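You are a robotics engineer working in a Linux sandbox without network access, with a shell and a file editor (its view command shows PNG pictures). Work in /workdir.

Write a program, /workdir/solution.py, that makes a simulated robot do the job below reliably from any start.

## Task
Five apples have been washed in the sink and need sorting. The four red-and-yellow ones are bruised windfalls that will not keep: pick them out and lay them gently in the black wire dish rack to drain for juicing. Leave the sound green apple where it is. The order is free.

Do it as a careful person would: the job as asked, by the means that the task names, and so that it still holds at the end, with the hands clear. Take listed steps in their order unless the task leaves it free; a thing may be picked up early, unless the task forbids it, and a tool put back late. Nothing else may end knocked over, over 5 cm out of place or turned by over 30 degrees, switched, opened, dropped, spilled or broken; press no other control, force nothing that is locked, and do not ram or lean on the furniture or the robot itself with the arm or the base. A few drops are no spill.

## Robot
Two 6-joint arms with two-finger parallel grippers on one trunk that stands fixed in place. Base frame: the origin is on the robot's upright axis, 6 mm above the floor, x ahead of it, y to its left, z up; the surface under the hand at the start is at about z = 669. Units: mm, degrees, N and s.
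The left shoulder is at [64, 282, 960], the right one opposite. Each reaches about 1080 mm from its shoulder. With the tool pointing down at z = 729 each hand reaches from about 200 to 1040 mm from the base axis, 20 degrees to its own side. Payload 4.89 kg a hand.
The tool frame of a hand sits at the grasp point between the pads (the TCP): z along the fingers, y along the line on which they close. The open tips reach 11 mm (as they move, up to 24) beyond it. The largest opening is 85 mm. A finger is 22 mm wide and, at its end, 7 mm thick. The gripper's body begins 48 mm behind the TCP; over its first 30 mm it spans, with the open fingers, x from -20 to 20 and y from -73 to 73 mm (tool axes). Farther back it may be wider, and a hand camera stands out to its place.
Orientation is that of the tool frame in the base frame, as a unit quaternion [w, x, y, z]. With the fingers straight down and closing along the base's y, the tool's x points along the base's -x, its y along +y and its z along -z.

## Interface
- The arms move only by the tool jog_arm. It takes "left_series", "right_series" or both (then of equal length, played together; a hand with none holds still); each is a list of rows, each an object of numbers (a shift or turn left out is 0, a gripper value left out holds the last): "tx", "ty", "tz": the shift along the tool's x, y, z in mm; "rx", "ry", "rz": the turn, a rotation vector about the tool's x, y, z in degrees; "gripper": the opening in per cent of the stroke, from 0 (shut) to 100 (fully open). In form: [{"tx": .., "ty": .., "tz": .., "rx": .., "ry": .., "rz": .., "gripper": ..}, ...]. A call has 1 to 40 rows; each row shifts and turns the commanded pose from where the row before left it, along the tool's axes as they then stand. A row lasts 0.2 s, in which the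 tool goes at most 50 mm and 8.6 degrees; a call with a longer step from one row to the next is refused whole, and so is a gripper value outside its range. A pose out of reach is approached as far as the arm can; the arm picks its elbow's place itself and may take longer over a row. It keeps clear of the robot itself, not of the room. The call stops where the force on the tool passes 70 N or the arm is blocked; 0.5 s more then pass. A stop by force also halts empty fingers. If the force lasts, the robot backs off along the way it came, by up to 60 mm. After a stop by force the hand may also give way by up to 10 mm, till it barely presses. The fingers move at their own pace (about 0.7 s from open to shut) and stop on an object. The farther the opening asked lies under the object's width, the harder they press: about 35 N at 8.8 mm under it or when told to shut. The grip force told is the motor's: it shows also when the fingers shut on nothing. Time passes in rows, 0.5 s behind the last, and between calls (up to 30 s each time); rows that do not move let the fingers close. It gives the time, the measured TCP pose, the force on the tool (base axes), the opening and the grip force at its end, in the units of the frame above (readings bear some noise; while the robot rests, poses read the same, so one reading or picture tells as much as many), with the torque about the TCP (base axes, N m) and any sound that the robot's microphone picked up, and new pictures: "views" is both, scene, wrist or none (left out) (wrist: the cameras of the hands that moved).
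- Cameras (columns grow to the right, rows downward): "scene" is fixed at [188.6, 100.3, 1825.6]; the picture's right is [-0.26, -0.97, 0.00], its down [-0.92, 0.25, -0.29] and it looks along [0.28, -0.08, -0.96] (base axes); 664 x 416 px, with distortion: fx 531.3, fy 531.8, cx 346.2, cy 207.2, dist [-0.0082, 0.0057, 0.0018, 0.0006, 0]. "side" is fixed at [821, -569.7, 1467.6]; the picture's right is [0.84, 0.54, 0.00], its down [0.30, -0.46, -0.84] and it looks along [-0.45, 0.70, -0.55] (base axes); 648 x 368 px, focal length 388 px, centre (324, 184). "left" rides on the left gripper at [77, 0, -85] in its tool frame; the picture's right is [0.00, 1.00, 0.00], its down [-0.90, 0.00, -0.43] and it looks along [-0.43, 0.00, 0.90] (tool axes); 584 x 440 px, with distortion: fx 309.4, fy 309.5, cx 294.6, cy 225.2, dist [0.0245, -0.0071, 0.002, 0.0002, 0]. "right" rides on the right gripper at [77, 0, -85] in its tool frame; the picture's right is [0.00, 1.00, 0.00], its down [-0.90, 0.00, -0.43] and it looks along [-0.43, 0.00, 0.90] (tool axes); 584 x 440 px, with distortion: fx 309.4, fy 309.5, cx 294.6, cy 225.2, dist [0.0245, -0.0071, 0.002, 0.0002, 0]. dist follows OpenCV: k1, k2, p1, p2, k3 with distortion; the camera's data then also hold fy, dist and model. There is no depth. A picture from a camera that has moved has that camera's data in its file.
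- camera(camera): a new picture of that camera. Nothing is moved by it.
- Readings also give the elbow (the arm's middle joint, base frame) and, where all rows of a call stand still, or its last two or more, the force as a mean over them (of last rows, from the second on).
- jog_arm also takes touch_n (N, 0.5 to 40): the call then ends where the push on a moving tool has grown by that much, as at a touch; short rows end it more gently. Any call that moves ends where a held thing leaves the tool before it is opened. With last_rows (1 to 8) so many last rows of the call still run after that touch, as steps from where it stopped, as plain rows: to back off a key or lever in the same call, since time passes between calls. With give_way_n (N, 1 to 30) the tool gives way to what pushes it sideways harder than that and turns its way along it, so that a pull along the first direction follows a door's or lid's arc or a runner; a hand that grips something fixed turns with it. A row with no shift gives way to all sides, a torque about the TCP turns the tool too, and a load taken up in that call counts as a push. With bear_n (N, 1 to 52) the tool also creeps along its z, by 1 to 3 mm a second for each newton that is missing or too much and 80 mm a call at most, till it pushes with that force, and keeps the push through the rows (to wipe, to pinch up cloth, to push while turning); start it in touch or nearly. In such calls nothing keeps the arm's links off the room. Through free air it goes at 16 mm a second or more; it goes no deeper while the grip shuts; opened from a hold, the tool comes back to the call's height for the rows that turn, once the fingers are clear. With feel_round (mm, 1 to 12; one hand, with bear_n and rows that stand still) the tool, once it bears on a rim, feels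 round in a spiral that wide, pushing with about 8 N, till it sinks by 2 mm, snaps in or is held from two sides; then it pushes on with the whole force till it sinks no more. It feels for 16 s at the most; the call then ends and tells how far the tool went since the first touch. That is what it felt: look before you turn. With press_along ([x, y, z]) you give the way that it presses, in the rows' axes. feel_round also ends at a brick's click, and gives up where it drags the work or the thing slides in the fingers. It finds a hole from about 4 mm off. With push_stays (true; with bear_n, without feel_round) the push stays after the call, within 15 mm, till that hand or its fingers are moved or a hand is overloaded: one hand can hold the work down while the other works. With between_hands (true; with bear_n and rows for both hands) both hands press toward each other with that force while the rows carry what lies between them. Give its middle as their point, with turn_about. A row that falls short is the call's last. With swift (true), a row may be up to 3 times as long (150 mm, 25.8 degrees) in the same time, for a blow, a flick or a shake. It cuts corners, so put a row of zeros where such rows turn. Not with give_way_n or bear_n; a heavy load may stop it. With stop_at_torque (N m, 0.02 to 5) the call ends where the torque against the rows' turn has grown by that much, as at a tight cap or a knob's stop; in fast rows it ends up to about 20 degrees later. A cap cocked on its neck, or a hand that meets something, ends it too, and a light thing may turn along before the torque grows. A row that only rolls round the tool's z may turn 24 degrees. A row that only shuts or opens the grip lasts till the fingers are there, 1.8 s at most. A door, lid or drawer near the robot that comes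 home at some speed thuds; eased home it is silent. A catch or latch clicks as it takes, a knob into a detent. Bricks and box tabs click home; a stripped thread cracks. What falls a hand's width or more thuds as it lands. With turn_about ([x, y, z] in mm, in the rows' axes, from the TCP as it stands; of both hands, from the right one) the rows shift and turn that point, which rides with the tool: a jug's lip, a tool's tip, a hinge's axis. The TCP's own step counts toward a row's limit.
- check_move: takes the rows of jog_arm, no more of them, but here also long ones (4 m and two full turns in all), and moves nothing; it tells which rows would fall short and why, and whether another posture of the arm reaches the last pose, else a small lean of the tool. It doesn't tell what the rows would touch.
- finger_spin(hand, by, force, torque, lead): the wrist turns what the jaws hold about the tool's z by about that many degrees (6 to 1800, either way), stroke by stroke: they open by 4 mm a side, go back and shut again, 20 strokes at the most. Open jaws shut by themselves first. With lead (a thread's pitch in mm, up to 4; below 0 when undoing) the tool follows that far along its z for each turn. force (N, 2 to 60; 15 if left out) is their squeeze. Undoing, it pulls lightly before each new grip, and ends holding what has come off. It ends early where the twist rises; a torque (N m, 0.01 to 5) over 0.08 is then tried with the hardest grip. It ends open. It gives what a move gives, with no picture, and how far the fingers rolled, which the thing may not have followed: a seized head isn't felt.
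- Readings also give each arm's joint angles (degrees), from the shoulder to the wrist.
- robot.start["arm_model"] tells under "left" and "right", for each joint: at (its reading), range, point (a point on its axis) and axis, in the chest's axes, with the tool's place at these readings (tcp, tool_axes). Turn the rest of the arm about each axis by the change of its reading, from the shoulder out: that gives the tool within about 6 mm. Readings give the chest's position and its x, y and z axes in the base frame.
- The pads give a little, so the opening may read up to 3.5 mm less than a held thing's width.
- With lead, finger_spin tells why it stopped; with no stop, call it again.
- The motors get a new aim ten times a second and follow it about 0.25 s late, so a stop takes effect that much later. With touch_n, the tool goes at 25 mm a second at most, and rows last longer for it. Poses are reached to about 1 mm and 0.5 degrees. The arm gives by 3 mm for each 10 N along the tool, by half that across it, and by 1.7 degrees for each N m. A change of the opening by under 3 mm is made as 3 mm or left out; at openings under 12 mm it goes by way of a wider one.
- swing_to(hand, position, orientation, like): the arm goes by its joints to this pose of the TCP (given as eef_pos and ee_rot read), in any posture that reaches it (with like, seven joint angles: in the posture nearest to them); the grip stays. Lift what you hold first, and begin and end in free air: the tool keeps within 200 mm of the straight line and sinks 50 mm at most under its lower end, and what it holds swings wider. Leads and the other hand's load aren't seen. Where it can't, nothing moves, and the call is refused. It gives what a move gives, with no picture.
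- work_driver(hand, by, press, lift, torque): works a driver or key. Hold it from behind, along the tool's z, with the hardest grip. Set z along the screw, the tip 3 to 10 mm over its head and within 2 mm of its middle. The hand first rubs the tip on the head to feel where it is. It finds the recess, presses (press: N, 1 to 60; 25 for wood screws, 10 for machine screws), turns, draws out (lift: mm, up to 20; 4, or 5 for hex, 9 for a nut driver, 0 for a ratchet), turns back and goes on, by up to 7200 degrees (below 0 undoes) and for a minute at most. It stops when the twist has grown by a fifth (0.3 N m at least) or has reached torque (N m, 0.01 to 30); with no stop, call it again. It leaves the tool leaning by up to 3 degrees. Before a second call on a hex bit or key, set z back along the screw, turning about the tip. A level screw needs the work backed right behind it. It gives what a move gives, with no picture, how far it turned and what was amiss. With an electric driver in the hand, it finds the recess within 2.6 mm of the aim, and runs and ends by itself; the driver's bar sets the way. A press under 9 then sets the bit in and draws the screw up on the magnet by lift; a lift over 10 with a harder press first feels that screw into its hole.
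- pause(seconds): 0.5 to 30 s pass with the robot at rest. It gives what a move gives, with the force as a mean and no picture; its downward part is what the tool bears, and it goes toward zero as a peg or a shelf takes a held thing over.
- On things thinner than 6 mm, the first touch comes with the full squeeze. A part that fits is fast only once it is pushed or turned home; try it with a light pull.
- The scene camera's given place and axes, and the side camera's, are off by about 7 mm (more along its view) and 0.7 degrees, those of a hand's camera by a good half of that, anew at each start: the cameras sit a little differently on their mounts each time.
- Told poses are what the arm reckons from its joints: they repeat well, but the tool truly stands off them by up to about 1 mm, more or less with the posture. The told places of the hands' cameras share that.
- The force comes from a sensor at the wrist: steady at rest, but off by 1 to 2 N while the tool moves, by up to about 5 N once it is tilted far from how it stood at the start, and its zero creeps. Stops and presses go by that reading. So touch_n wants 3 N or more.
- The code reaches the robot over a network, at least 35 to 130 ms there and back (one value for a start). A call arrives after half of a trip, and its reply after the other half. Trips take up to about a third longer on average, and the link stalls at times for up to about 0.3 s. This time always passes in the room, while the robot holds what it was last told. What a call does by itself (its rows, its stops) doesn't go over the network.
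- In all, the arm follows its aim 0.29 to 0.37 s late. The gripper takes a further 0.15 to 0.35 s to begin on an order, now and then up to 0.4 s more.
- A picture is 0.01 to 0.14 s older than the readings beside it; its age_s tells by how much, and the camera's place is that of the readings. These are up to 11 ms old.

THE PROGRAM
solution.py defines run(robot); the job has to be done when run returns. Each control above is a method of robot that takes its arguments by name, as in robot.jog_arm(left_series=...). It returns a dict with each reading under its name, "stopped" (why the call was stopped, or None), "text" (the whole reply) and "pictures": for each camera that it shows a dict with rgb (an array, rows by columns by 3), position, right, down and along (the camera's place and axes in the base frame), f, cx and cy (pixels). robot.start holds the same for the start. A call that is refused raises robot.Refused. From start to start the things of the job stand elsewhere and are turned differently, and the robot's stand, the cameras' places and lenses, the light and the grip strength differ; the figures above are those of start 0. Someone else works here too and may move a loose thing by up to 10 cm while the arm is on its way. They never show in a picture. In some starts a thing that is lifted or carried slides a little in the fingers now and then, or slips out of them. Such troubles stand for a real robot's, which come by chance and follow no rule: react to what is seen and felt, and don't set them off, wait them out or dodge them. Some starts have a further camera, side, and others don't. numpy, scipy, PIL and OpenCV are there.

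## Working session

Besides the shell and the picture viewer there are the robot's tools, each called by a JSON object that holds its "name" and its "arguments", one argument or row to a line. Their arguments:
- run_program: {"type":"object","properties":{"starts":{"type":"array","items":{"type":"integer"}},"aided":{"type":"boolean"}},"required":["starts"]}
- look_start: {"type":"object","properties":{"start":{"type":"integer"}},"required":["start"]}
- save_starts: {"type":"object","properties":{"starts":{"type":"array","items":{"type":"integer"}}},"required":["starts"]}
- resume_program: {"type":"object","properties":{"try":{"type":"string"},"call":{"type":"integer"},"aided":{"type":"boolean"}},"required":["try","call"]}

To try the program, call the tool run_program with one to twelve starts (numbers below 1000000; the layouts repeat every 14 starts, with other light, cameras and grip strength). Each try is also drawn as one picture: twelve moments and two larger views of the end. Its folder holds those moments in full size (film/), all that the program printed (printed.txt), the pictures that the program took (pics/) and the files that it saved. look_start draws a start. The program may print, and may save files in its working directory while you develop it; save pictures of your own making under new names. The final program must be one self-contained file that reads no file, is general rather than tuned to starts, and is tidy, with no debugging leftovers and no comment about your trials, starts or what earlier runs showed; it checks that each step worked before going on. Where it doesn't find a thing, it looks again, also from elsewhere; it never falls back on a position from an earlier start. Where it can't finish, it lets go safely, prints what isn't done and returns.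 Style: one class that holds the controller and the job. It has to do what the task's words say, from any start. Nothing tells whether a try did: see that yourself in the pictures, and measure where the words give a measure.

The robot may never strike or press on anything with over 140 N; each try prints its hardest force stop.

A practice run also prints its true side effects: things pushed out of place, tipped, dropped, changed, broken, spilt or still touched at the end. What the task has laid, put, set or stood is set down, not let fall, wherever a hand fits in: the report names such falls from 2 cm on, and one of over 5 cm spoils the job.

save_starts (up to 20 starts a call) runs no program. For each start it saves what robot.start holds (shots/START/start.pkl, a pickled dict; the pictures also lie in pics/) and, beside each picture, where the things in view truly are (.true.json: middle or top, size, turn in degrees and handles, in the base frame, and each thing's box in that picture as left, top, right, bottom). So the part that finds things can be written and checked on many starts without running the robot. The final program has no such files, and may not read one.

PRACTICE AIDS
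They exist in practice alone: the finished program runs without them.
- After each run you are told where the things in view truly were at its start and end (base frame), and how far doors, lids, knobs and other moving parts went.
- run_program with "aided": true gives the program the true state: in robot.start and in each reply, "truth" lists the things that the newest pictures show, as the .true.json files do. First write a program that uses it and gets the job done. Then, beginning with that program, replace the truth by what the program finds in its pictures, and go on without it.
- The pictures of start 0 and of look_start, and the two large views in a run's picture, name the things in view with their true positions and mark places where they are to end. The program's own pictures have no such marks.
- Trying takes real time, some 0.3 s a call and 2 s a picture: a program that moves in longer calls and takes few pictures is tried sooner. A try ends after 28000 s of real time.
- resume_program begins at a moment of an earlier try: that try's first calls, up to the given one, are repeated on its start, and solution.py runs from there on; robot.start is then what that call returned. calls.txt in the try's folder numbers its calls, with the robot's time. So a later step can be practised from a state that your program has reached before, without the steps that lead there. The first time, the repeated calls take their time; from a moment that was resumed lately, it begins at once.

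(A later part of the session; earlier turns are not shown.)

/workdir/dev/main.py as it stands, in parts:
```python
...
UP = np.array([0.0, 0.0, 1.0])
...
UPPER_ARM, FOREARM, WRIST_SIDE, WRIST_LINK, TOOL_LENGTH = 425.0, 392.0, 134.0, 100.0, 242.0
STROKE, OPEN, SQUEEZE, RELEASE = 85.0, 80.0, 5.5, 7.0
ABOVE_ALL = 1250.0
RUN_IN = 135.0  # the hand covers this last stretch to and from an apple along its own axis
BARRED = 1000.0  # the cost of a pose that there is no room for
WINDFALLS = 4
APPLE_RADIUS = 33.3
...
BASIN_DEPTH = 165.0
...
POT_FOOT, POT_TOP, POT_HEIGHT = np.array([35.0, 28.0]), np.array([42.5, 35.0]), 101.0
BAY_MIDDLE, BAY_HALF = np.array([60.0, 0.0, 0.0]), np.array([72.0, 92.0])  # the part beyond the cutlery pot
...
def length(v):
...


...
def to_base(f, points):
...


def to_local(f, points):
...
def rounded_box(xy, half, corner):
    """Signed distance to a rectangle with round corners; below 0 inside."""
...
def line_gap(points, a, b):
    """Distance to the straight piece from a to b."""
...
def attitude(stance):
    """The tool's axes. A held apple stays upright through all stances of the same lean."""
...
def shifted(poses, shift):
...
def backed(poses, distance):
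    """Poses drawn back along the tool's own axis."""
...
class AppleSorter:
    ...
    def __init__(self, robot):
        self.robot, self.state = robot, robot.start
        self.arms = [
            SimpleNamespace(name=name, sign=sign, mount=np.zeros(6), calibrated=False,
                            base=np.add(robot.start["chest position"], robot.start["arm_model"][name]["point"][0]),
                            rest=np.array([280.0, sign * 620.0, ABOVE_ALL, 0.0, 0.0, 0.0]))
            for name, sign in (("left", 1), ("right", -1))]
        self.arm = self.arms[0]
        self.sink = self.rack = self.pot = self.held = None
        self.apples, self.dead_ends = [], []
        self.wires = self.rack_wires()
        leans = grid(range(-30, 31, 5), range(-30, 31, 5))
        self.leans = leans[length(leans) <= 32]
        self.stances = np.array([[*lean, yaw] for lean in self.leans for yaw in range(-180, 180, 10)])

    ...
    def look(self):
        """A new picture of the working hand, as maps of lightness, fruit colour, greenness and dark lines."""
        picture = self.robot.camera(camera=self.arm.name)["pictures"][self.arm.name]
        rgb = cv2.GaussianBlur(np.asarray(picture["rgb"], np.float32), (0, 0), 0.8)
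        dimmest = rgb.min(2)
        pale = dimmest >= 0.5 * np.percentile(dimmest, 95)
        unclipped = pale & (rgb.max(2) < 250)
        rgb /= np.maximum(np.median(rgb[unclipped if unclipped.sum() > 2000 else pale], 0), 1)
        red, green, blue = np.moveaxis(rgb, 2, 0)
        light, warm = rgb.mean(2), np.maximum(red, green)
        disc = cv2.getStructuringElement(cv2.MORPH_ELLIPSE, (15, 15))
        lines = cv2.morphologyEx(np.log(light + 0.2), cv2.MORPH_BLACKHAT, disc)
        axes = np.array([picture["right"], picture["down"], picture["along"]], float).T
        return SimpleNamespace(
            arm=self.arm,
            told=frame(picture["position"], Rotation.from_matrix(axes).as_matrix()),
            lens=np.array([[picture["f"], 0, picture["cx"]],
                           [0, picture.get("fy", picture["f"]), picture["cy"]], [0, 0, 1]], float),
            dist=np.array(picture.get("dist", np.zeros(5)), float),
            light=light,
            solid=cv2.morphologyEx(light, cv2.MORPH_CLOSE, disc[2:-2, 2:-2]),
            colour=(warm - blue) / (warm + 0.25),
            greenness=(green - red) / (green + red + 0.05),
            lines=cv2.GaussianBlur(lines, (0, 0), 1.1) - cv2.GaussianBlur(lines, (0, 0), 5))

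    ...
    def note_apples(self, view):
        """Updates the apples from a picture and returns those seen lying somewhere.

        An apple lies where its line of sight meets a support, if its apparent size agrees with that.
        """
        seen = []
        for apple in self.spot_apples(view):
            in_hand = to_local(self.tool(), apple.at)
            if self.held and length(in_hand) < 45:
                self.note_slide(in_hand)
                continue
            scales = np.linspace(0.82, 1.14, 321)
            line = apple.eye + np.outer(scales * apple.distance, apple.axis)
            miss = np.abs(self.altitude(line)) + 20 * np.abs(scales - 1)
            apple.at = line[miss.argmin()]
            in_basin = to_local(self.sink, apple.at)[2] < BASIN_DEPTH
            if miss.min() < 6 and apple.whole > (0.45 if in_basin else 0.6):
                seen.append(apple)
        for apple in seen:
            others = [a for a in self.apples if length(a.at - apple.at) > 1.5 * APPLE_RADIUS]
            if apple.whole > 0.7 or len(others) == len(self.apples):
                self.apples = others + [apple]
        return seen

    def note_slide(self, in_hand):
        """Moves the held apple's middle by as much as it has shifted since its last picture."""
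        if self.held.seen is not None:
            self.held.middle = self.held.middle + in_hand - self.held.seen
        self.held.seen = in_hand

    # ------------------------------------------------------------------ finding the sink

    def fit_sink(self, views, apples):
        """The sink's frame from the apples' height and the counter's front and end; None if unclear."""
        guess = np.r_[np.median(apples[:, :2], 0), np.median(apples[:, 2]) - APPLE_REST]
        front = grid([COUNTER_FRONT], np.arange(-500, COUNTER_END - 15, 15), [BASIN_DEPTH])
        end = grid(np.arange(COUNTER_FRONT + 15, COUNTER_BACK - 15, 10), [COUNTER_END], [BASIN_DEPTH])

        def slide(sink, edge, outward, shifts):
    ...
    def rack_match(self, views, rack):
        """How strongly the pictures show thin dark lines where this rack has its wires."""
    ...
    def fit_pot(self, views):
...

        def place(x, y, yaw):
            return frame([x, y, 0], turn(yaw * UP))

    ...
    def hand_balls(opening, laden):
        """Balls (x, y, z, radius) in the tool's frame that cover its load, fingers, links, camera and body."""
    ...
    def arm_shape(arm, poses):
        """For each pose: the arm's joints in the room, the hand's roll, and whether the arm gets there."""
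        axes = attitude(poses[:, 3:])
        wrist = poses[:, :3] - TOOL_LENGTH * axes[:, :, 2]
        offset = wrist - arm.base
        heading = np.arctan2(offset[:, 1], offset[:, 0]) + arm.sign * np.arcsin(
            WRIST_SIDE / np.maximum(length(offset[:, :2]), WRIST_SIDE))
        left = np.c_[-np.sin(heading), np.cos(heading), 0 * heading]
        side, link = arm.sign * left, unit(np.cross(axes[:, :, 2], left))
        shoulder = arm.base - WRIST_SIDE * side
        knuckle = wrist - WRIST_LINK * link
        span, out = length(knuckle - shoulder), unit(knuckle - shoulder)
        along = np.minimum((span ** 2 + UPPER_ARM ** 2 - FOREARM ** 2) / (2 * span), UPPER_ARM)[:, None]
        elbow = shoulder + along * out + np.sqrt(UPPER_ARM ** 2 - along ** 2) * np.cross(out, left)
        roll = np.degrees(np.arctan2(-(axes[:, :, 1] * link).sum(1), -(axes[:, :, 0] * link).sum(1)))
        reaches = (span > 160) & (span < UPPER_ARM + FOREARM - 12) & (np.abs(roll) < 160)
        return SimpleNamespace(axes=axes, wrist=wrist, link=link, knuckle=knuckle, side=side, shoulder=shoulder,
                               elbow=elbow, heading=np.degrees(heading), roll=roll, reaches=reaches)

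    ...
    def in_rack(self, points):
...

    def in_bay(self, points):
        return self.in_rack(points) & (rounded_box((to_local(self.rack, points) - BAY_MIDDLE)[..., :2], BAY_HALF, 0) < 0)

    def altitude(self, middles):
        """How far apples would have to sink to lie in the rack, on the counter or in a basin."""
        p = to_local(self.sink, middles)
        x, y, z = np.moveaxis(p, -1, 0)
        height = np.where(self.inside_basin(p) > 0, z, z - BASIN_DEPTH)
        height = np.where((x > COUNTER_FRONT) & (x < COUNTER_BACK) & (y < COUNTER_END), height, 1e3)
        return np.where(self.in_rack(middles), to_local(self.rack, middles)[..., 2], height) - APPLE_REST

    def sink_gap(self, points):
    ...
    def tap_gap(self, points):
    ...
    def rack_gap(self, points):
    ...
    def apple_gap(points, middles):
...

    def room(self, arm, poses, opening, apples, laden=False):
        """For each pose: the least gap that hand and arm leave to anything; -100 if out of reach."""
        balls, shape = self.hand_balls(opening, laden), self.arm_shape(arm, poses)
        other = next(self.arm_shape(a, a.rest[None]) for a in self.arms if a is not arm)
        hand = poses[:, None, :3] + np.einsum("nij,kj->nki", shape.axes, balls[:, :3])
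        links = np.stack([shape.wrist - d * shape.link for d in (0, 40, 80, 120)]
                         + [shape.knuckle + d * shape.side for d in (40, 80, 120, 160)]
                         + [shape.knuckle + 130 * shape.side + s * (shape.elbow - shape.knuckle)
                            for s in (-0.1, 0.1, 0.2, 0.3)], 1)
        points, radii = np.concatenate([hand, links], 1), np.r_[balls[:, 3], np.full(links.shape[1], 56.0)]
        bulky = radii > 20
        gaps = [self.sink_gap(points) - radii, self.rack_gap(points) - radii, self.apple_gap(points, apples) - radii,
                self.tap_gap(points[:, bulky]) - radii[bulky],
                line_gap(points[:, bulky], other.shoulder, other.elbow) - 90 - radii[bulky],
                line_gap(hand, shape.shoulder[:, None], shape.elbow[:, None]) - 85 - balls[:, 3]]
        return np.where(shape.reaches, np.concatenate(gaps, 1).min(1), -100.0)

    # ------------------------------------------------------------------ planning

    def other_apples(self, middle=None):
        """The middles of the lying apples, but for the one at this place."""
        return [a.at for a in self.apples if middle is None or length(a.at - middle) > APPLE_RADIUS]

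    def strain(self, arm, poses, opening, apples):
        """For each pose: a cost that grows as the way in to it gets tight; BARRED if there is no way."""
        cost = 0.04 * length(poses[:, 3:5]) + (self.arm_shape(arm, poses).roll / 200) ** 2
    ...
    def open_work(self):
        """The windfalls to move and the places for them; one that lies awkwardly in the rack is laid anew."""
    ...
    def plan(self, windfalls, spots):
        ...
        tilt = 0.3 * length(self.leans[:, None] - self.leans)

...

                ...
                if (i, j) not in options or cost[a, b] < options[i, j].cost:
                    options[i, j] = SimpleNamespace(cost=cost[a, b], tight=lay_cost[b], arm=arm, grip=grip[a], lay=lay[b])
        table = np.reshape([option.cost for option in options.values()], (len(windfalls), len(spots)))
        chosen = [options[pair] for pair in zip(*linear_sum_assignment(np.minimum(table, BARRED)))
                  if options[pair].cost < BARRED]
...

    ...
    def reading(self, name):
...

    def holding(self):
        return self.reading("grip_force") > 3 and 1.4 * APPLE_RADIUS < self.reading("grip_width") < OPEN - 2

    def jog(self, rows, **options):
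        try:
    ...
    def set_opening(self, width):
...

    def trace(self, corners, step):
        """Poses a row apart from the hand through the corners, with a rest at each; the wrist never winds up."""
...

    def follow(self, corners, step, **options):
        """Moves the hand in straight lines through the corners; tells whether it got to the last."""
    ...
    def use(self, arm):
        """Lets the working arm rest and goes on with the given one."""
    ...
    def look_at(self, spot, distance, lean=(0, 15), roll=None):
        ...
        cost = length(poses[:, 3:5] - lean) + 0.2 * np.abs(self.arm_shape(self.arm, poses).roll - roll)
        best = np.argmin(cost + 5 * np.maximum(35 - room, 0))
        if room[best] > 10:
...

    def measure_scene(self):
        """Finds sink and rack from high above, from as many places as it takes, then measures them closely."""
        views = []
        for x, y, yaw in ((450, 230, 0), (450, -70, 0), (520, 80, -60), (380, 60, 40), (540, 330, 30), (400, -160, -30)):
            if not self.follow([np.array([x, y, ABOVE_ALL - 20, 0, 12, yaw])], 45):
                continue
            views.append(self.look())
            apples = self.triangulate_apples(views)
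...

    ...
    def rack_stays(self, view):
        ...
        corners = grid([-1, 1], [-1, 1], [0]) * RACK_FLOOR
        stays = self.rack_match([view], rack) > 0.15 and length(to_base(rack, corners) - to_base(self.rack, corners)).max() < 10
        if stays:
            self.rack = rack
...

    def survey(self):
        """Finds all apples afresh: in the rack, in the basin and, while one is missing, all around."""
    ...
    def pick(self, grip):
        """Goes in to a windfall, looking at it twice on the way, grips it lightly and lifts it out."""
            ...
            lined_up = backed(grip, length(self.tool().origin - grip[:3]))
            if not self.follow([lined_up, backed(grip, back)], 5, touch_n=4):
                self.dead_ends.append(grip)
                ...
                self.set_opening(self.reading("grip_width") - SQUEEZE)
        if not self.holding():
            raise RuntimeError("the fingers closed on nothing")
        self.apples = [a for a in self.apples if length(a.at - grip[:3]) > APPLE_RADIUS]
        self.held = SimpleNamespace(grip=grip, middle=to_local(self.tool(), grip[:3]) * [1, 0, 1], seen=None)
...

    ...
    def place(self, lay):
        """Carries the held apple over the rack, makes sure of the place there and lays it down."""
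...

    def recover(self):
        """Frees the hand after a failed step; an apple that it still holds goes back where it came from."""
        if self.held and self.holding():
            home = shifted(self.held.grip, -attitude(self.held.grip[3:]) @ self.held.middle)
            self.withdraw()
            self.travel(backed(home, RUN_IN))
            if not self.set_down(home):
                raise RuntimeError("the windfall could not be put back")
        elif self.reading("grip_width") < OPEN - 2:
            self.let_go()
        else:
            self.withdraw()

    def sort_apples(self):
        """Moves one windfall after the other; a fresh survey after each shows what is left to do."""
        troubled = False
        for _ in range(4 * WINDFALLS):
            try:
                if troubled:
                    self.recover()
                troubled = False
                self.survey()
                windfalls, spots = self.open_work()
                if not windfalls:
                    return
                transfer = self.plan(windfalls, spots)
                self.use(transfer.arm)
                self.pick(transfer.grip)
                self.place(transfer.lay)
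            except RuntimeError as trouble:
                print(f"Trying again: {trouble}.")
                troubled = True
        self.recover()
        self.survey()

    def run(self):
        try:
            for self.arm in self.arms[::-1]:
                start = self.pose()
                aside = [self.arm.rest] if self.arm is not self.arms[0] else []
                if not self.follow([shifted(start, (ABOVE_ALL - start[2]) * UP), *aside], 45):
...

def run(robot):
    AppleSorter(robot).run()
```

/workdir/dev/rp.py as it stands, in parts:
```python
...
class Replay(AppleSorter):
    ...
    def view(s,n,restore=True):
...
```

```bash
cd /workdir/dev; cp main.py main_v1.py; cat > edit1.py <<'E'
s=open('main.py').read()
def rep(a,b,n=1):
    global s
    assert s.count(a)==n,(s.count(a),a)
    s=s.replace(a,b)
def block(start,end,new):
    global s
    i=s.index(start); j=s.index(end,i)
    s=s[:i]+new+s[j:]

rep('''STROKE, OPEN, SQUEEZE, RELEASE = 85.0, 80.0, 5.5, 7.0
ABOVE_ALL = 1250.0
''','''SHOULDER_RADIUS, LINK_RADIUS = 91.0, 56.0
STROKE, OPEN, RELEASE, GRIP_FORCE = 85.0, 80.0, 7.0, 15.0
ABOVE_ALL = 1230.0
''')
rep('''rest=np.array([280.0, sign * 620.0, ABOVE_ALL, 0.0, 0.0, 0.0]))''','''rest=np.array([470.0, sign * 286.0, 1620.0, 0.0, -70.0, 0.0]))''')
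rep('''            arm=self.arm,
            told=''','''            arm=self.arm,
            tool=self.tool(),
            told=''')
rep("in_hand = to_local(self.tool(), apple.at)","in_hand = to_local(view.tool, apple.at)")
block('    def note_slide','    # ------------------------------------------------------------------ finding the sink','''    def note_slide(self, in_hand):
        """Takes over how far the held apple has slid since its first picture, if that is clearly seen."""
        if self.held.first_seen is None:
            self.held.first_seen = in_hand
        slide = (in_hand - self.held.first_seen) * [1, 0, 1]
        self.held.middle = slide if length(slide) > 6 else np.zeros(3)

''')
rep('''the hand's roll, and whether the arm gets there."""''','''the hand's roll, and the margin to the arm's limits."""''')
rep('''        reaches = (span > 160) & (span < UPPER_ARM + FOREARM - 12) & (np.abs(roll) < 160)
''','''        margin = np.min([span - 160, UPPER_ARM + FOREARM - 9 - span, 2 * (165 - np.abs(roll))], 0)
''')
rep("roll=roll, reaches=reaches)","roll=roll, margin=margin)")
block('    def in_bay','    def altitude','''    def in_bay(self, points):
        p = to_local(self.rack, points) - BAY_MIDDLE
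        return self.in_rack(points) & (rounded_box(p[..., :2], BAY_HALF, 0) < 0)

''')
block('    def room','    # ------------------------------------------------------------------ planning','''    def room(self, arm, poses, opening, apples, laden=False):
        """For each pose: the least gap that hand and arm leave to anything, and to the arm's limits."""
        balls, shape = self.hand_balls(opening, laden), self.arm_shape(arm, poses)
        idle = next(a for a in self.arms if a is not arm)
        other = self.arm_shape(idle, idle.rest[None])
        hand = poses[:, None, :3] + np.einsum("nij,kj->nki", shape.axes, balls[:, :3])
        links = np.stack([shape.wrist - d * shape.link for d in (0, 40, 80, 120)]
                         + [shape.knuckle + d * shape.side for d in (40, 80, 120, 160)]
                         + [shape.knuckle + 130 * shape.side + s * (shape.elbow - shape.knuckle)
                            for s in (-0.1, 0.1, 0.2, 0.3, 0.5, 0.7, 0.9)]
                         + [shape.shoulder + s * (shape.elbow - shape.shoulder) for s in (0.25, 0.5, 0.75, 1)], 1)
        points = np.concatenate([hand, links], 1)
        radii = np.r_[balls[:, 3], np.full(links.shape[1], LINK_RADIUS)]
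        bulky = radii > 20
        gaps = [self.sink_gap(points) - radii, self.rack_gap(points) - radii, self.apple_gap(points, apples) - radii,
                self.tap_gap(points[:, bulky]) - radii[bulky],
                line_gap(points[:, bulky], other.shoulder, other.elbow) - 90 - radii[bulky],
                line_gap(links, other.knuckle, idle.rest[:3]) - 70 - LINK_RADIUS,
                line_gap(hand, shape.shoulder[:, None], shape.elbow[:, None]) - 85 - balls[:, 3],
                3 * (self.rack_gap(shape.shoulder[:, None]) - SHOULDER_RADIUS), shape.margin[:, None]]
        return np.concatenate(gaps, 1).min(1)

''')
rep('''                    options[i, j] = SimpleNamespace(cost=cost[a, b], tight=lay_cost[b], arm=arm, grip=grip[a], lay=lay[b])
''','''                    options[i, j] = SimpleNamespace(cost=cost[a, b], tight=lay_cost[b], arm=arm,
                                                    grip=grip[a], lay=lay[b])
''')
block('    def holding','    def jog','''    def holding(self):
        return self.reading("grip_force") > 2 and 1.4 * APPLE_RADIUS < self.reading("grip_width") < OPEN - 2

''')
block('    def trace','    def use','''    def tighten(self):
        """Closes the fingers by steps until their grip is light but safe; tells whether they hold an apple."""
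        for squeeze in (5.5, 5.5, 8.5):
            loose = self.reading("grip_force") < GRIP_FORCE or self.state["stopped"]
            if loose and self.reading("grip_width") > 1.4 * APPLE_RADIUS:
                self.set_opening(self.reading("grip_width") - squeeze)
        return self.holding()

    def trace(self, corners, step):
        """Poses a row apart from the hand through the corners; the wrist never winds up."""
        corners = np.array([self.pose(), *corners])
        heading = self.arm_shape(self.arm, corners).heading
        corners[:, 5] = heading + (corners[:, 5] - heading + 180) % 360 - 180
        way = [corners[:1]]
        for a, b in zip(corners, corners[1:]):
            count = int(max(length(b[:3] - a[:3]) / step, (length(b[3:5] - a[3:5]) + abs(b[5] - a[5])) / 8)) + 1
            way.append(np.linspace(a, b, count + 1)[1:])
        return np.concatenate(way)

    def glide(self, goal, step, **options):
        """Moves the hand straight to a pose, gripping anew if its apple slides; tells whether it got there."""
        for _ in range(5):
            way = self.trace([goal] * 3, step)[:41]
            axes = attitude(way[:, 3:])
            shifts = np.einsum("ni,nij->nj", np.diff(way[:, :3], axis=0), axes[:-1])
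            turns = Rotation.from_matrix(axes[:-1].transpose(0, 2, 1) @ axes[1:]).as_rotvec(degrees=True)
            rows = np.c_[shifts, turns].round(4).tolist()
            self.jog([dict(zip(("tx", "ty", "tz", "rx", "ry", "rz"), row)) for row in rows], **options)
            if self.state["stopped"]:
                if not ("left the tool" in self.state["stopped"] and self.held and self.tighten()):
                    return False
            elif len(self.trace([goal], 5)) == 2:
                return True
        return False

    def travel(self, goal):
        """Takes the hand through free air to a pose, by the simplest route that leaves room."""
        start = self.pose()
        opening, apples = self.reading("grip_width"), self.other_apples()
        ends = self.room(self.arm, np.array([start, goal]), opening, apples, bool(self.held))
        hubs = [[], *([np.r_[to_base(self.sink, [-60, 60, 0]), p[3:]]] for p in (start, goal))]
        routes = []
        for extra, rise, sink, hub in product((0, 80, 180), (True, False), (True, False), hubs):
            height = self.rack.origin[2] + POT_HEIGHT + 65 + extra
            low = [p for p in [start] * rise + hub + [goal] * sink if p[2] < height]
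            corners = [np.r_[p[:2], height, p[3:]] for p in low] + [goal]
            room = self.room(self.arm, self.trace(corners, 15), opening, apples, bool(self.held)).min()
            routes.append((room, corners))
            if room > min(25, *ends) - 1:
                break
        room, corners = max(routes, key=lambda route: route[0])
        if room < min(3, *ends) - 1:
            raise RuntimeError("the hand finds no free route")
        if not all(self.glide(corner, 30 if self.held else 45) for corner in corners):
            raise RuntimeError("the windfall slipped from the fingers" if self.held and not self.holding()
                               else f"a move ended early ({self.state['stopped'] or 'out of reach'})")

''')
rep("5 * np.maximum(35 - room, 0)","5 * np.maximum(25 - room, 0)")
rep('''        for x, y, yaw in ((450, 230, 0), (450, -70, 0), (520, 80, -60), (380, 60, 40), (540, 330, 30), (400, -160, -30)):
            if not self.follow([np.array([x, y, ABOVE_ALL - 20, 0, 12, yaw])], 45):
''','''        for x, y, yaw in ((450, 230, 0), (450, -70, 0), (520, 80, -60),
                          (380, 60, 40), (540, 330, 30), (400, -160, -30)):
            if not self.glide(np.array([x, y, ABOVE_ALL, 0, 12, yaw]), 45):
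''')
rep('''        stays = self.rack_match([view], rack) > 0.15 and length(to_base(rack, corners) - to_base(self.rack, corners)).max() < 10
''','''        shift = length(to_base(rack, corners) - to_base(self.rack, corners)).max()
        stays = shift < 10 and self.rack_match([view], rack) > 0.15
''')
block('            if not self.follow([lined_up','    def place','''            if not (self.glide(lined_up, 5, touch_n=4) and self.glide(backed(grip, back), 5, touch_n=4)):
                self.dead_ends.append(grip)
                raise RuntimeError("the hand met something on its way in to the windfall")
        self.set_opening(2 * APPLE_RADIUS - 1)
        if not self.tighten():
            raise RuntimeError("the fingers closed on nothing")
        self.apples = [a for a in self.apples if length(a.at - grip[:3]) > APPLE_RADIUS]
        self.held = SimpleNamespace(grip=grip, middle=np.zeros(3), first_seen=None)
        self.note_apples(self.look())
        if not (self.glide(backed(grip, RUN_IN), 15) and self.tighten()):
            raise RuntimeError("the windfall did not come up with the hand")

    def held_altitude(self):
        return float(self.altitude(to_base(self.tool(), self.held.middle)))

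    def set_down(self, pose):
        """Lowers the held apple until its weight is borne and lets go; False if it is stopped higher up."""
        hangs_free = self.glide(backed(pose, 20), 5, touch_n=4) and self.glide(backed(pose, 3), 1.5, touch_n=3)
        if not self.holding():
            raise RuntimeError("the windfall slipped from the fingers")
        self.note_apples(self.look())
        if self.held_altitude() > 12:
            return False
        if hangs_free:
            still = [{"tz": 0.0}] * 3
            self.jog(still)
            hanging = self.reading("mean force")[2]
            for _ in range(12):
                self.jog([{"tz": 1.0}] + still)
                if self.state["stopped"] or self.reading("mean force")[2] > hanging + 1:
                    break
        self.let_go()
        return True

    def let_go(self):
        """Opens the fingers a little and draws the hand back."""
        self.set_opening(max(self.reading("grip_width"), 2 * APPLE_RADIUS - 2) + RELEASE)
        self.held = None
        self.withdraw()

    def withdraw(self):
        """Draws a hand that is down in a basin or the rack back along its axis."""
        pose = self.pose()
        way = min(RUN_IN - float(self.altitude(pose[:3])) / -self.tool().axes[2, 2], RUN_IN)
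        if way > 10:
            self.glide(backed(pose, min(way, 45)), 5, touch_n=10)
            self.glide(backed(pose, way), 20)

''')
rep('''            if not self.holding():
                raise RuntimeError("the windfall slipped from the fingers")
            lay = self''','''            if not self.tighten():
                raise RuntimeError("the windfall slipped from the fingers")
            lay = self''')
block('    def recover','def run(robot)','''    def recover(self):
        """Frees the hand after a failed step; an apple that it still holds goes back where it came from."""
        if self.held and self.tighten():
            home = shifted(self.held.grip, -attitude(self.held.grip[3:]) @ self.held.middle)
            self.withdraw()
            self.travel(backed(home, RUN_IN))
            if not self.set_down(home):
                raise RuntimeError("the windfall could not be put back")
        elif self.reading("grip_width") < OPEN - 2:
            self.let_go()
        else:
            self.withdraw()

    def give_up(self):
        """Sets an apple that is still in the hand down on whatever is right under it."""
        if self.held and self.holding() and self.held_altitude() < 3 * BASIN_DEPTH:
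            self.glide(shifted(self.pose(), -self.held_altitude() * UP), 5, touch_n=3)
            self.let_go()

    def raise_hands(self):
        """Lifts both hands clear of everything, and the second one on to its rest."""
        for arm in reversed(self.arms):
            self.arm = arm
            start = self.pose()
            corners = [np.r_[start[:2], max(start[2], ABOVE_ALL), start[3:]]] + [arm.rest] * (arm is not self.arms[0])
            if not all(self.glide(corner, 45) for corner in corners):
                raise RuntimeError(f"the {arm.name} hand could not be raised")

    def sort_apples(self):
        """Moves one windfall after the other; a fresh survey after each shows what is left to do."""
        troubled = False
        for _ in range(5 * WINDFALLS):
            try:
                if troubled:
                    self.recover()
                troubled = False
                self.survey()
                windfalls, spots = self.open_work()
                if not windfalls:
                    return
                transfer = self.plan(windfalls, spots)
                self.use(transfer.arm)
                self.pick(transfer.grip)
                self.place(transfer.lay)
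            except RuntimeError as trouble:
                print(f"Trying again: {trouble}.")
                troubled = True
        self.recover()
        self.survey()

    def run(self):
        try:
            self.raise_hands()
            self.measure_scene()
            self.sort_apples()
            self.travel(self.arm.rest)
        except RuntimeError as trouble:
            print(f"Stopped: {trouble}.")
            self.give_up()
        laid = sum(not a.green and bool(self.in_rack(a.at)) for a in self.apples)
        if laid >= WINDFALLS:
            print("Done: the four windfalls lie in the dish rack.")
        else:
            print(f"Not done: {WINDFALLS - laid} of the {WINDFALLS} windfalls were not seen in the dish rack.")


''')
open('main.py','w').write(s)
E
python3 edit1.py && grep -n "follow\|SQUEEZE\|reaches" main.py; awk 'length>120{print FILENAME": "FNR}' main.py
cat > log.py <<'E'


import pickle, time
np.set_printoptions(precision=1, suppress=True, linewidth=220)
LOG=open('log.txt','w')
def say(*a): print(*a,file=LOG,flush=True)
class Spy:
    def __init__(s, r): s.r=r; s.start=r.start; s.Refused=r.Refused; s.shots=[]; s.truth=[]
    def jog_arm(s, **k): return s.r.jog_arm(**k)
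    def pause(s, **k): return s.r.pause(**k)
    def camera(s, camera):
        r=s.r.camera(camera=camera); s.truth=r.get('truth') or []
        s.shots.append(dict(cam=camera,pic=r['pictures'][camera],truth=s.truth,keys=list(r))); return r
class Logged(AppleSorter):
    def look(s):
        v=super().look(); v.truth=s.robot.truth; v.n=len(s.robot.shots)-1
        s.robot.shots[-1].update(state={k:x for k,x in s.state.items() if k!='pictures'},mount=s.arm.mount.copy(),sink=s.sink,rack=s.rack,pot=s.pot,held=bool(s.held))
        return v
    def terr(s,v,at):
        t=np.array([t['centre'] for t in v.truth if 'apple' in t['name']]).reshape(-1,3)
        return at-t[length(t-at).argmin()]-[0,0,4.5] if len(t) else ''
    def rerr(s,v):
        tr=[t for t in v.truth if 'top' in t and 'rack' in t['name']]; r=s.rack
        yaw=np.degrees(np.arctan2(r.axes[1,0],r.axes[0,0]))
        return np.r_[r.origin,yaw,np.degrees(np.arccos(r.axes[2,2]))],(np.r_[to_base(r,[60,0,0])-tr[0]['top'],(yaw-tr[0]['yaw']+180)%360-180] if tr else '')
    def note_apples(s,v):
        r=super().note_apples(v)
        say('   pic',v.n,' '.join(f"{'G' if a.green else 'w'}{a.at.round()}{s.terr(v,a.at)}/{a.whole:.2f}/{length(a.at-a.eye)/a.distance:.2f}" for a in r))
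        if s.held: say('     held',s.held.middle,s.held.first_seen,'alt',round(s.held_altitude(),1),s.terr(v,to_base(s.tool(),s.held.middle)))
        return r
    def glide(s,c,step,**o):
        r=super().glide(c,step,**o)
        say(f"  {s.state['clock']} {s.arm.name[0]} go",step,c,s.pose()[:3]-c[:3],s.reading('wrist_force'),s.reading('grip_width'),s.reading('grip_force'),'' if r else f"!!SHORT {str(s.state['stopped'])[:70]}")
        if not r and step>2: print('SHORT',s.state['clock'],step,str(s.state['stopped'])[:60])
        return r
    def jog(s,rows,**o):
        super().jog(rows,**o)
        if 'left the' in str(s.state['stopped']): print('SLIDE',s.state['clock'],s.reading('grip_width'),s.reading('grip_force')); say('SLIDE',s.reading('eef_pos'),s.reading('grip_width'),s.reading('grip_force'))
        if 'tx' not in rows[0]: say('    jog',{k:round(x,1) for k,x in rows[0].items()},s.reading('eef_pos'),s.state.get(s.arm.name+'_mean force'),s.reading('grip_width'),s.reading('grip_force'),s.state['stopped'] or '')
        for k in s.state:
            if 'sound' in k and s.state[k]: say('SOUND',s.state[k]); print('SOUND',s.state['clock'],s.state[k])
    def recover(s): say('RECOVER'); super().recover()
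    def measure_rack(s):
        v=super().measure_rack(); say(' RACK',*s.rerr(v[1]),round(s.rack_match(v,s.rack),2),'pot',s.pot.origin,'mount',s.arm.mount); return v
    def rack_stays(s,v):
        r=super().rack_stays(v); say('   stays',v.n,r if r else '!!NO',*s.rerr(v),round(s.rack_match([v],s.rack),2))
        if not r: print('NOSTAY',v.n)
        return r
    def plan(s,w,sp):
        o=super().plan(w,sp); say('PLAN',len(w),o.arm.name,round(o.cost,1),o.grip,to_local(s.rack,o.lay[:3]),o.lay[3:]); s.plans+=f'{o.arm.name[0]}{o.cost:.0f} '; return o
    def plan_lay(s,w):
        o=super().plan_lay(w); say(' LAY',to_local(s.rack,o[:3]),o,s.room(s.arm,o[None],73,s.other_apples())); return o
    def fit_sink(s,v,a):
        r=super().fit_sink(v,a); say(' SINK',len(v),len(a),r and (r.origin,np.degrees(np.arctan2(r.axes[1,0],r.axes[0,0])).round(1))); return r
def run(robot):
    a=Logged(Spy(robot)); a.plans=''
    try: a.run()
    finally:
        print('END',a.state['clock'],a.plans,*[to_local(a.rack,x.at)[:2].round().astype(int) for x in a.apples if not x.green])
        pickle.dump(a.robot.shots,open('shots.pkl','wb'))
E
cat main.py log.py > ../solution.py; df -h /workdir | tail -1; du -sh ../runs
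export OMP_NUM_THREADS=1; python3 tplan.py 27 17 15 16 18 19 > o1.txt & python3 tplan.py 20 21 23 24 25 26 > o2.txt; wait; cat o1.txt o2.txt | tr -s ' ' | sed 's/\.\([] ]\)/\1/g'
```

```text
352:    def snap_rack(self, views, rack, reaches=(6, 5, 4, 3, 2), calibrate=False):
355:        for reach in reaches:
/dev/vda        252G  2.4G   79G   3% /
916M	../runs
== 27 [-172 323 177]
l 5.8 [119 -23] [ 0 -15 30] [16 17 41 47 47 54] [42 57] [ 0 -15 50] [ 9 12 17 24 38 68] 9.1
r 9.3 [-107 -80] [-10 0 -60] [14 19 23 36 45 44] [113 60] [-10 0 60] [ 5 10 18 28 50 77] 7.1
r 4.2 [-8 85] [10 -5 70] [14 21 31 41 42 36] [ 90 -64] [ 10 -5 -180] [12 18 29 39 59 85] 5.0
r 4.9 [-106 80] [ 5 -10 110] [17 21 31 38 43 43] [ 6 -64] [ 5 -10 140] [11 14 17 31 37 55] 2.3
== 17 [ 18 302 187]
l 11.7 [ 59 -20] [ 10 20 -60] [ 5 16 21 20 24 25] [42 57] [10 20 50] [ 7 10 16 20 32 57] 9.8
r 13.5 [-113 -81] [ 0 20 50] [14 20 35 45 54 63] [113 60] [ 0 20 -60] [ 5 5 8 21 41 39] 6.5
r 4.4 [-71 83] [ 5 -15 100] [18 22 27 34 34 34] [ 90 -64] [ 5 -15 20] [12 16 27 40 39 37] 4.9
r 4.7 [68 64] [ 5 -5 60] [17 21 45 41 35 25] [ 6 -64] [ 5 -5 -40] [10 13 21 34 38 28] 2.6
== 15 [-115 305 188]
l 4.1 [ 97 -75] [ -5 5 -50] [16 18 20 22 25 39] [ 90 -64] [-5 5 80] [13 18 28 38 58 85] 10.3
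l 7.6 [103 43] [ 10 10 -10] [17 21 21 27 47 54] [113 60] [ 10 10 -40] [ 5 12 18 25 42 68] 7.2
r 10.6 [-109 -81] [ -5 -10 -110] [17 21 30 40 48 58] [42 57] [ -5 -10 130] [ 6 7 9 16 26 54] 4.8
r 5.4 [-127 5] [ -5 10 -40] [11 15 27 37 47 58] [ 6 -64] [-5 10 40] [13 13 19 30 37 52] 2.8
== 16 [-108 322 187]
l 3.4 [-88 -43] [ 5 5 -60] [17 21 36 39 43 55] [ 90 -64] [ 5 5 -110] [13 19 26 30 46 73] 10.0
r 8.7 [ 14 -84] [ 0 -15 -80] [19 18 21 33 45 51] [42 57] [ 0 -15 140] [ 6 12 17 21 35 61] 6.5
r 8.1 [125 56] [-10 -5 50] [12 19 27 33 35 44] [113 60] [-10 -5 140] [ 6 10 18 29 49 75] 4.6
r 6.8 [132 -67] [-10 -10 -20] [14 19 24 30 25 27] [ 6 -64] [-10 -10 50] [ 7 12 22 28 45 69] 2.6
== 18 [-121 286 179]
l 8.0 [ 40 -80] [ 5 25 40] [12 20 28 38 48 46] [42 57] [ 5 25 -60] [ 6 12 21 30 44 70] 10.4
r 11.4 [-123 83] [ 15 -10 60] [10 14 21 27 27 32] [113 60] [ 15 -10 0] [ 5 9 17 24 41 70] 8.1
r 3.8 [-110 -81] [ -5 -5 -60] [14 20 24 28 33 48] [ 90 -64] [-5 -5 50] [13 19 29 35 52 79] 6.0
r 4.4 [91 30] [ 0 5 30] [21 21 46 50 51 53] [ 6 -64] [ 0 5 20] [10 13 14 30 33 54] 2.9
== 19 [-18 285 186]
r 8.8 [131 -54] [-10 0 30] [13 18 23 24 18 19] [113 60] [-10 0 -30] [ 6 12 21 32 55 81] 9.5
r 8.8 [110 80] [ 0 -10 60] [20 23 29 37 44 41] [42 57] [ 0 -10 -30] [ 6 8 11 17 29 58] 7.5
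r 3.5 [-113 16] [ 5 0 60] [16 19 25 31 37 52] [ 90 -64] [ 5 0 90] [13 18 28 35 52 47] 5.9
r 5.2 [-40 -80] [ 0 -5 -60] [17 20 25 36 42 52] [ 6 -64] [ 0 -5 60] [10 10 16 31 48 52] 2.6
== 20 [-17 284 188]
r 8.5 [102 -16] [-5 10 90] [16 20 31 38 44 58] [113 60] [-5 10 30] [ 5 11 20 29 49 79] 9.5
r 9.7 [-72 -81] [-10 -15 -90] [13 21 26 35 51 60] [42 57] [-10 -15 -40] [ 6 8 13 16 28 53] 7.6
r 3.2 [98 77] [ 5 -5 50] [19 22 28 35 41 39] [ 90 -64] [ 5 -5 90] [13 18 28 38 57 84] 6.0
r 4.6 [-116 6] [ 5 -5 140] [17 21 31 44 51 63] [ 6 -64] [ 5 -5 50] [10 13 21 33 42 60] 2.6
== 21 [-18 286 186]
r 8.0 [123 71] [ 10 0 -40] [15 20 26 33 37 27] [113 60] [ 10 0 140] [ 6 12 21 33 55 81] 9.5
r 9.5 [ 91 -73] [ -5 -15 -70] [16 20 39 34 32 38] [42 57] [ -5 -15 -40] [ 6 8 13 19 32 57] 7.6
r 3.5 [-26 89] [ 5 -10 60] [18 22 28 41 50 54] [ 90 -64] [ 5 -10 100] [13 17 29 41 61 88] 5.6
r 5.5 [-97 -80] [ 5 -10 -120] [17 21 29 32 35 50] [ 6 -64] [ 5 -10 40] [10 15 16 28 34 52] 2.6
== 23 [-17 285 187]
l 4.9 [112 -53] [ -5 10 -120] [14 18 19 21 22 34] [ 90 -64] [ -5 10 -70] [13 17 29 40 61 89] 9.3
r 7.9 [75 69] [10 0 60] [15 23 36 43 44 38] [113 60] [ 10 0 150] [ 6 11 20 32 55 73] 6.6
r 9.7 [-104 -80] [ -5 -15 -100] [16 21 36 44 52 67] [42 57] [ -5 -15 -30] [ 5 8 13 16 29 56] 4.7
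r 4.9 [-84 82] [ 5 -5 80] [17 20 25 39 39 39] [ 6 -64] [ 5 -5 60] [11 11 20 35 33 23] 2.3
== 24 [-126 300 187]
r 8.1 [-7 87] [-10 -5 110] [15 22 26 39 47 56] [113 60] [-10 -5 -30] [ 6 12 19 29 49 76] 9.6
r 9.8 [-108 -81] [ 0 -15 -120] [19 20 28 35 42 46] [42 57] [ 0 -15 -30] [ 6 7 11 23 36 62] 7.9
r 3.4 [-120 23] [ 5 0 140] [17 21 30 35 41 52] [ 90 -64] [ 5 0 90] [13 19 28 35 51 78] 6.1
r 4.8 [121 26] [ 5 -10 -40] [16 21 40 49 49 46] [ 6 -64] [ 5 -10 50] [11 14 15 28 33 52] 3.0
== 25 [-41 334 186]
l 7.8 [-121 -81] [-10 0 -60] [10 14 22 30 40 52] [113 60] [-10 0 -30] [ 6 13 21 33 55 82] 11.0
l 3.5 [100 -76] [ 5 -5 -70] [17 19 25 39 49 57] [ 90 -64] [ 5 -5 110] [13 18 29 38 55 82] 8.5
r 9.8 [63 24] [ 0 -10 -20] [21 22 46 51 52 63] [42 57] [ 0 -10 -30] [ 5 8 12 18 30 58] 5.2
r 5.5 [-120 79] [ 5 -10 130] [15 19 25 30 36 49] [ 6 -64] [ 5 -10 50] [10 15 16 28 33 52] 2.4
== 26 [-18 286 187]
l 4.0 [-91 -43] [ -5 10 -110] [16 21 25 26 39 46] [ 90 -64] [ -5 10 -70] [13 17 29 40 60 89] 10.2
r 8.7 [114 59] [-10 0 100] [13 20 28 37 41 40] [113 60] [-10 0 -30] [ 5 11 20 32 55 80] 6.9
r 9.8 [106 -33] [-10 -15 -20] [11 19 29 39 55 69] [42 57] [-10 -15 -30] [ 6 9 14 17 28 48] 5.1
r 4.5 [-117 53] [ 5 -5 140] [17 21 30 38 44 50] [ 6 -64] [ 5 -5 60] [11 12 20 35 42 39] 2.6
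```

{"name": "run_program", "arguments": {
  "starts": [3,10,13,27],
  "aided": true
}}

```text
start 3: the program ran to its end; ended at 366 s after 165 calls; force stops 0; side effects: none; picture: runs/007_start3/film.png
truly, at the start (base frame, mm): windfall apple middle [481.0, -3.0, 709.0], turned 163.0 degrees; dish rack top [589.0, 267.0, 866.0], turned 88.0 degrees; windfall apple middle [427.0, -163.0, 709.0], turned 175.0 degrees; windfall apple middle [618.0, -34.0, 709.0], turned -5.0 degrees; windfall apple middle [603.0, -117.0, 709.0], turned -92.0 degrees; swivel spout middle [708.0, -349.0, 1094.0], turned to 0.0 degrees (shut -50.0, open 30.0); cutlery pot middle [526.0, 164.0, 916.0], turned 96.0 degrees; dish rack middle [587.0, 207.0, 894.0], turned 88.0 degrees; tap lever middle [767.0, -389.0, 888.0], turned to -0.0 degrees (shut 0.0, open 50.0); sponge pot middle [801.0, 243.0, 893.0], turned 175.0 degrees
truly, at the end (base frame, mm): windfall apple middle [655.0, 296.0, 897.0], turned 73.0 degrees; windfall apple middle [651.0, 214.0, 897.0], turned 26.0 degrees; windfall apple middle [530.0, 323.0, 897.0], turned -36.0 degrees; windfall apple middle [531.0, 252.0, 897.0], turned 48.0 degrees
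truly, parts that move: swivel spout turns from -50 (shut) to 30 (open) degrees: 0 at the start, 0 to 0 on the way, 0 at the end; tap lever turns from 0 (shut) to 50 (open) degrees: -0 at the start, -0 to -0 on the way, -0 at the end
Done: the four windfalls lie in the dish rack.
END 365.5 l12 r14 r13 r5  [  9 -64] [43 56] [ 90 -66] [115  60]

start 10: the program ran to its end; ended at 399 s after 173 calls; force stops 0; side effects: none; picture: runs/007_start10/film.png
truly, at the start (base frame, mm): windfall apple middle [469.0, -80.0, 697.0], turned 110.0 degrees; dish rack top [429.0, 194.0, 854.0], turned -178.0 degrees; windfall apple middle [471.0, -184.0, 697.0], turned 175.0 degrees; windfall apple middle [588.0, -27.0, 697.0], turned 101.0 degrees; windfall apple middle [709.0, -100.0, 697.0], turned -179.0 degrees; swivel spout middle [746.0, -373.0, 1082.0], turned to 0.0 degrees (shut -50.0, open 30.0); cutlery pot middle [536.0, 137.0, 904.0], turned -170.0 degrees; dish rack middle [489.0, 196.0, 882.0], turned -178.0 degrees; tap lever middle [805.0, -414.0, 876.0], turned to -0.0 degrees (shut 0.0, open 50.0); sponge pot middle [846.0, 218.0, 881.0], turned 175.0 degrees
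truly, at the end (base frame, mm): windfall apple middle [380.0, 280.0, 875.0], turned 69.0 degrees; windfall apple middle [364.0, 160.0, 884.0], turned 167.0 degrees; windfall apple middle [429.0, 165.0, 889.0], turned 22.0 degrees; windfall apple middle [475.0, 268.0, 878.0], turned -122.0 degrees
truly, parts that move: swivel spout turns from -50 (shut) to 30 (open) degrees: 0 at the start, 0 to 0 on the way, 0 at the end; tap lever turns from 0 (shut) to 50 (open) degrees: -0 at the start, -0 to -0 on the way, -0 at the end
NOSTAY 30
Done: the four windfalls lie in the dish rack.
END 398.9 r8 r9 r3 r3  [  8 -68] [123  35] [57 32] [103 -84]

start 13: the program ran to its end; ended at 402 s after 183 calls; force stops 0; side effects: none; picture: runs/007_start13/film.png
truly, at the start (base frame, mm): windfall apple middle [402.0, 96.0, 698.0], turned -173.0 degrees; dish rack top [307.0, 270.0, 850.0], turned -85.0 degrees; windfall apple middle [421.0, -62.0, 698.0], turned -173.0 degrees; windfall apple middle [498.0, 113.0, 699.0], turned -163.0 degrees; windfall apple middle [637.0, 22.0, 699.0], turned -112.0 degrees; cutlery pot middle [360.0, 383.0, 894.0], turned -76.0 degrees; dish rack middle [302.0, 331.0, 874.0], turned -85.0 degrees; sponge pot middle [700.0, 410.0, 883.0], turned -173.0 degrees; swivel spout middle [728.0, -189.0, 1084.0], turned to 0.0 degrees (shut -50.0, open 30.0)
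truly, at the end (base frame, mm): windfall apple middle [231.0, 317.0, 871.0], turned -163.0 degrees; windfall apple middle [339.0, 222.0, 884.0], turned -68.0 degrees; windfall apple middle [221.0, 235.0, 874.0], turned -52.0 degrees; windfall apple middle [334.0, 291.0, 885.0], turned -86.0 degrees
truly, parts that move: swivel spout turns from -50 (shut) to 30 (open) degrees: 0 at the start, 0 to 0 on the way, 0 at the end; tap lever turns from 0 (shut) to 50 (open) degrees: -0 at the start, -0 to -0 on the way, -0 at the end
NOSTAY 30
SHORT 318.0 5 stopped in row 6 (right hand): the force on the tool changed
Trying again: the hand met something on its way in to the windfall.
Done: the four windfalls lie in the dish rack.
END 401.6 l6 r9 r4 r7 r7  [  6 -68] [39 33] [108  33] [ 89 -85]

start 27: the program ran to its end; ended at 399 s after 175 calls; force stops 0; side effects: none; picture: runs/007_start27/film.png
truly, at the start (base frame, mm): windfall apple middle [402.0, 96.0, 706.0], turned -173.0 degrees; dish rack top [307.0, 270.0, 857.0], turned -85.0 degrees; windfall apple middle [421.0, -62.0, 706.0], turned -173.0 degrees; windfall apple middle [498.0, 113.0, 706.0], turned -163.0 degrees; windfall apple middle [637.0, 22.0, 706.0], turned -112.0 degrees; cutlery pot middle [360.0, 383.0, 901.0], turned -76.0 degrees; dish rack middle [302.0, 331.0, 882.0], turned -85.0 degrees; swivel spout middle [728.0, -189.0, 1091.0], turned to 0.0 degrees (shut -50.0, open 30.0); sponge pot middle [700.0, 410.0, 891.0], turned -173.0 degrees
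truly, at the end (base frame, mm): windfall apple middle [217.0, 312.0, 877.0], turned 75.0 degrees; dish rack top [305.0, 269.0, 854.0], turned -86.0 degrees; windfall apple middle [339.0, 222.0, 891.0], turned -63.0 degrees; windfall apple middle [221.0, 236.0, 881.0], turned -57.0 degrees; windfall apple middle [332.0, 299.0, 892.0], turned -80.0 degrees
truly, parts that move: swivel spout turns from -50 (shut) to 30 (open) degrees: 0 at the start, 0 to 0 on the way, 0 at the end; tap lever turns from 0 (shut) to 50 (open) degrees: -0 at the start, -0 to -0 on the way, -0 at the end
NOSTAY 30
SHORT 310.4 5 stopped in row 8 (right hand): the force on the tool changed
Trying again: the hand met something on its way in to the windfall.
Done: the four windfalls lie in the dish rack.
END 399.1 l6 r9 r4 r8 r8  [ 10 -83] [31 31] [109  32] [ 87 -85]
```

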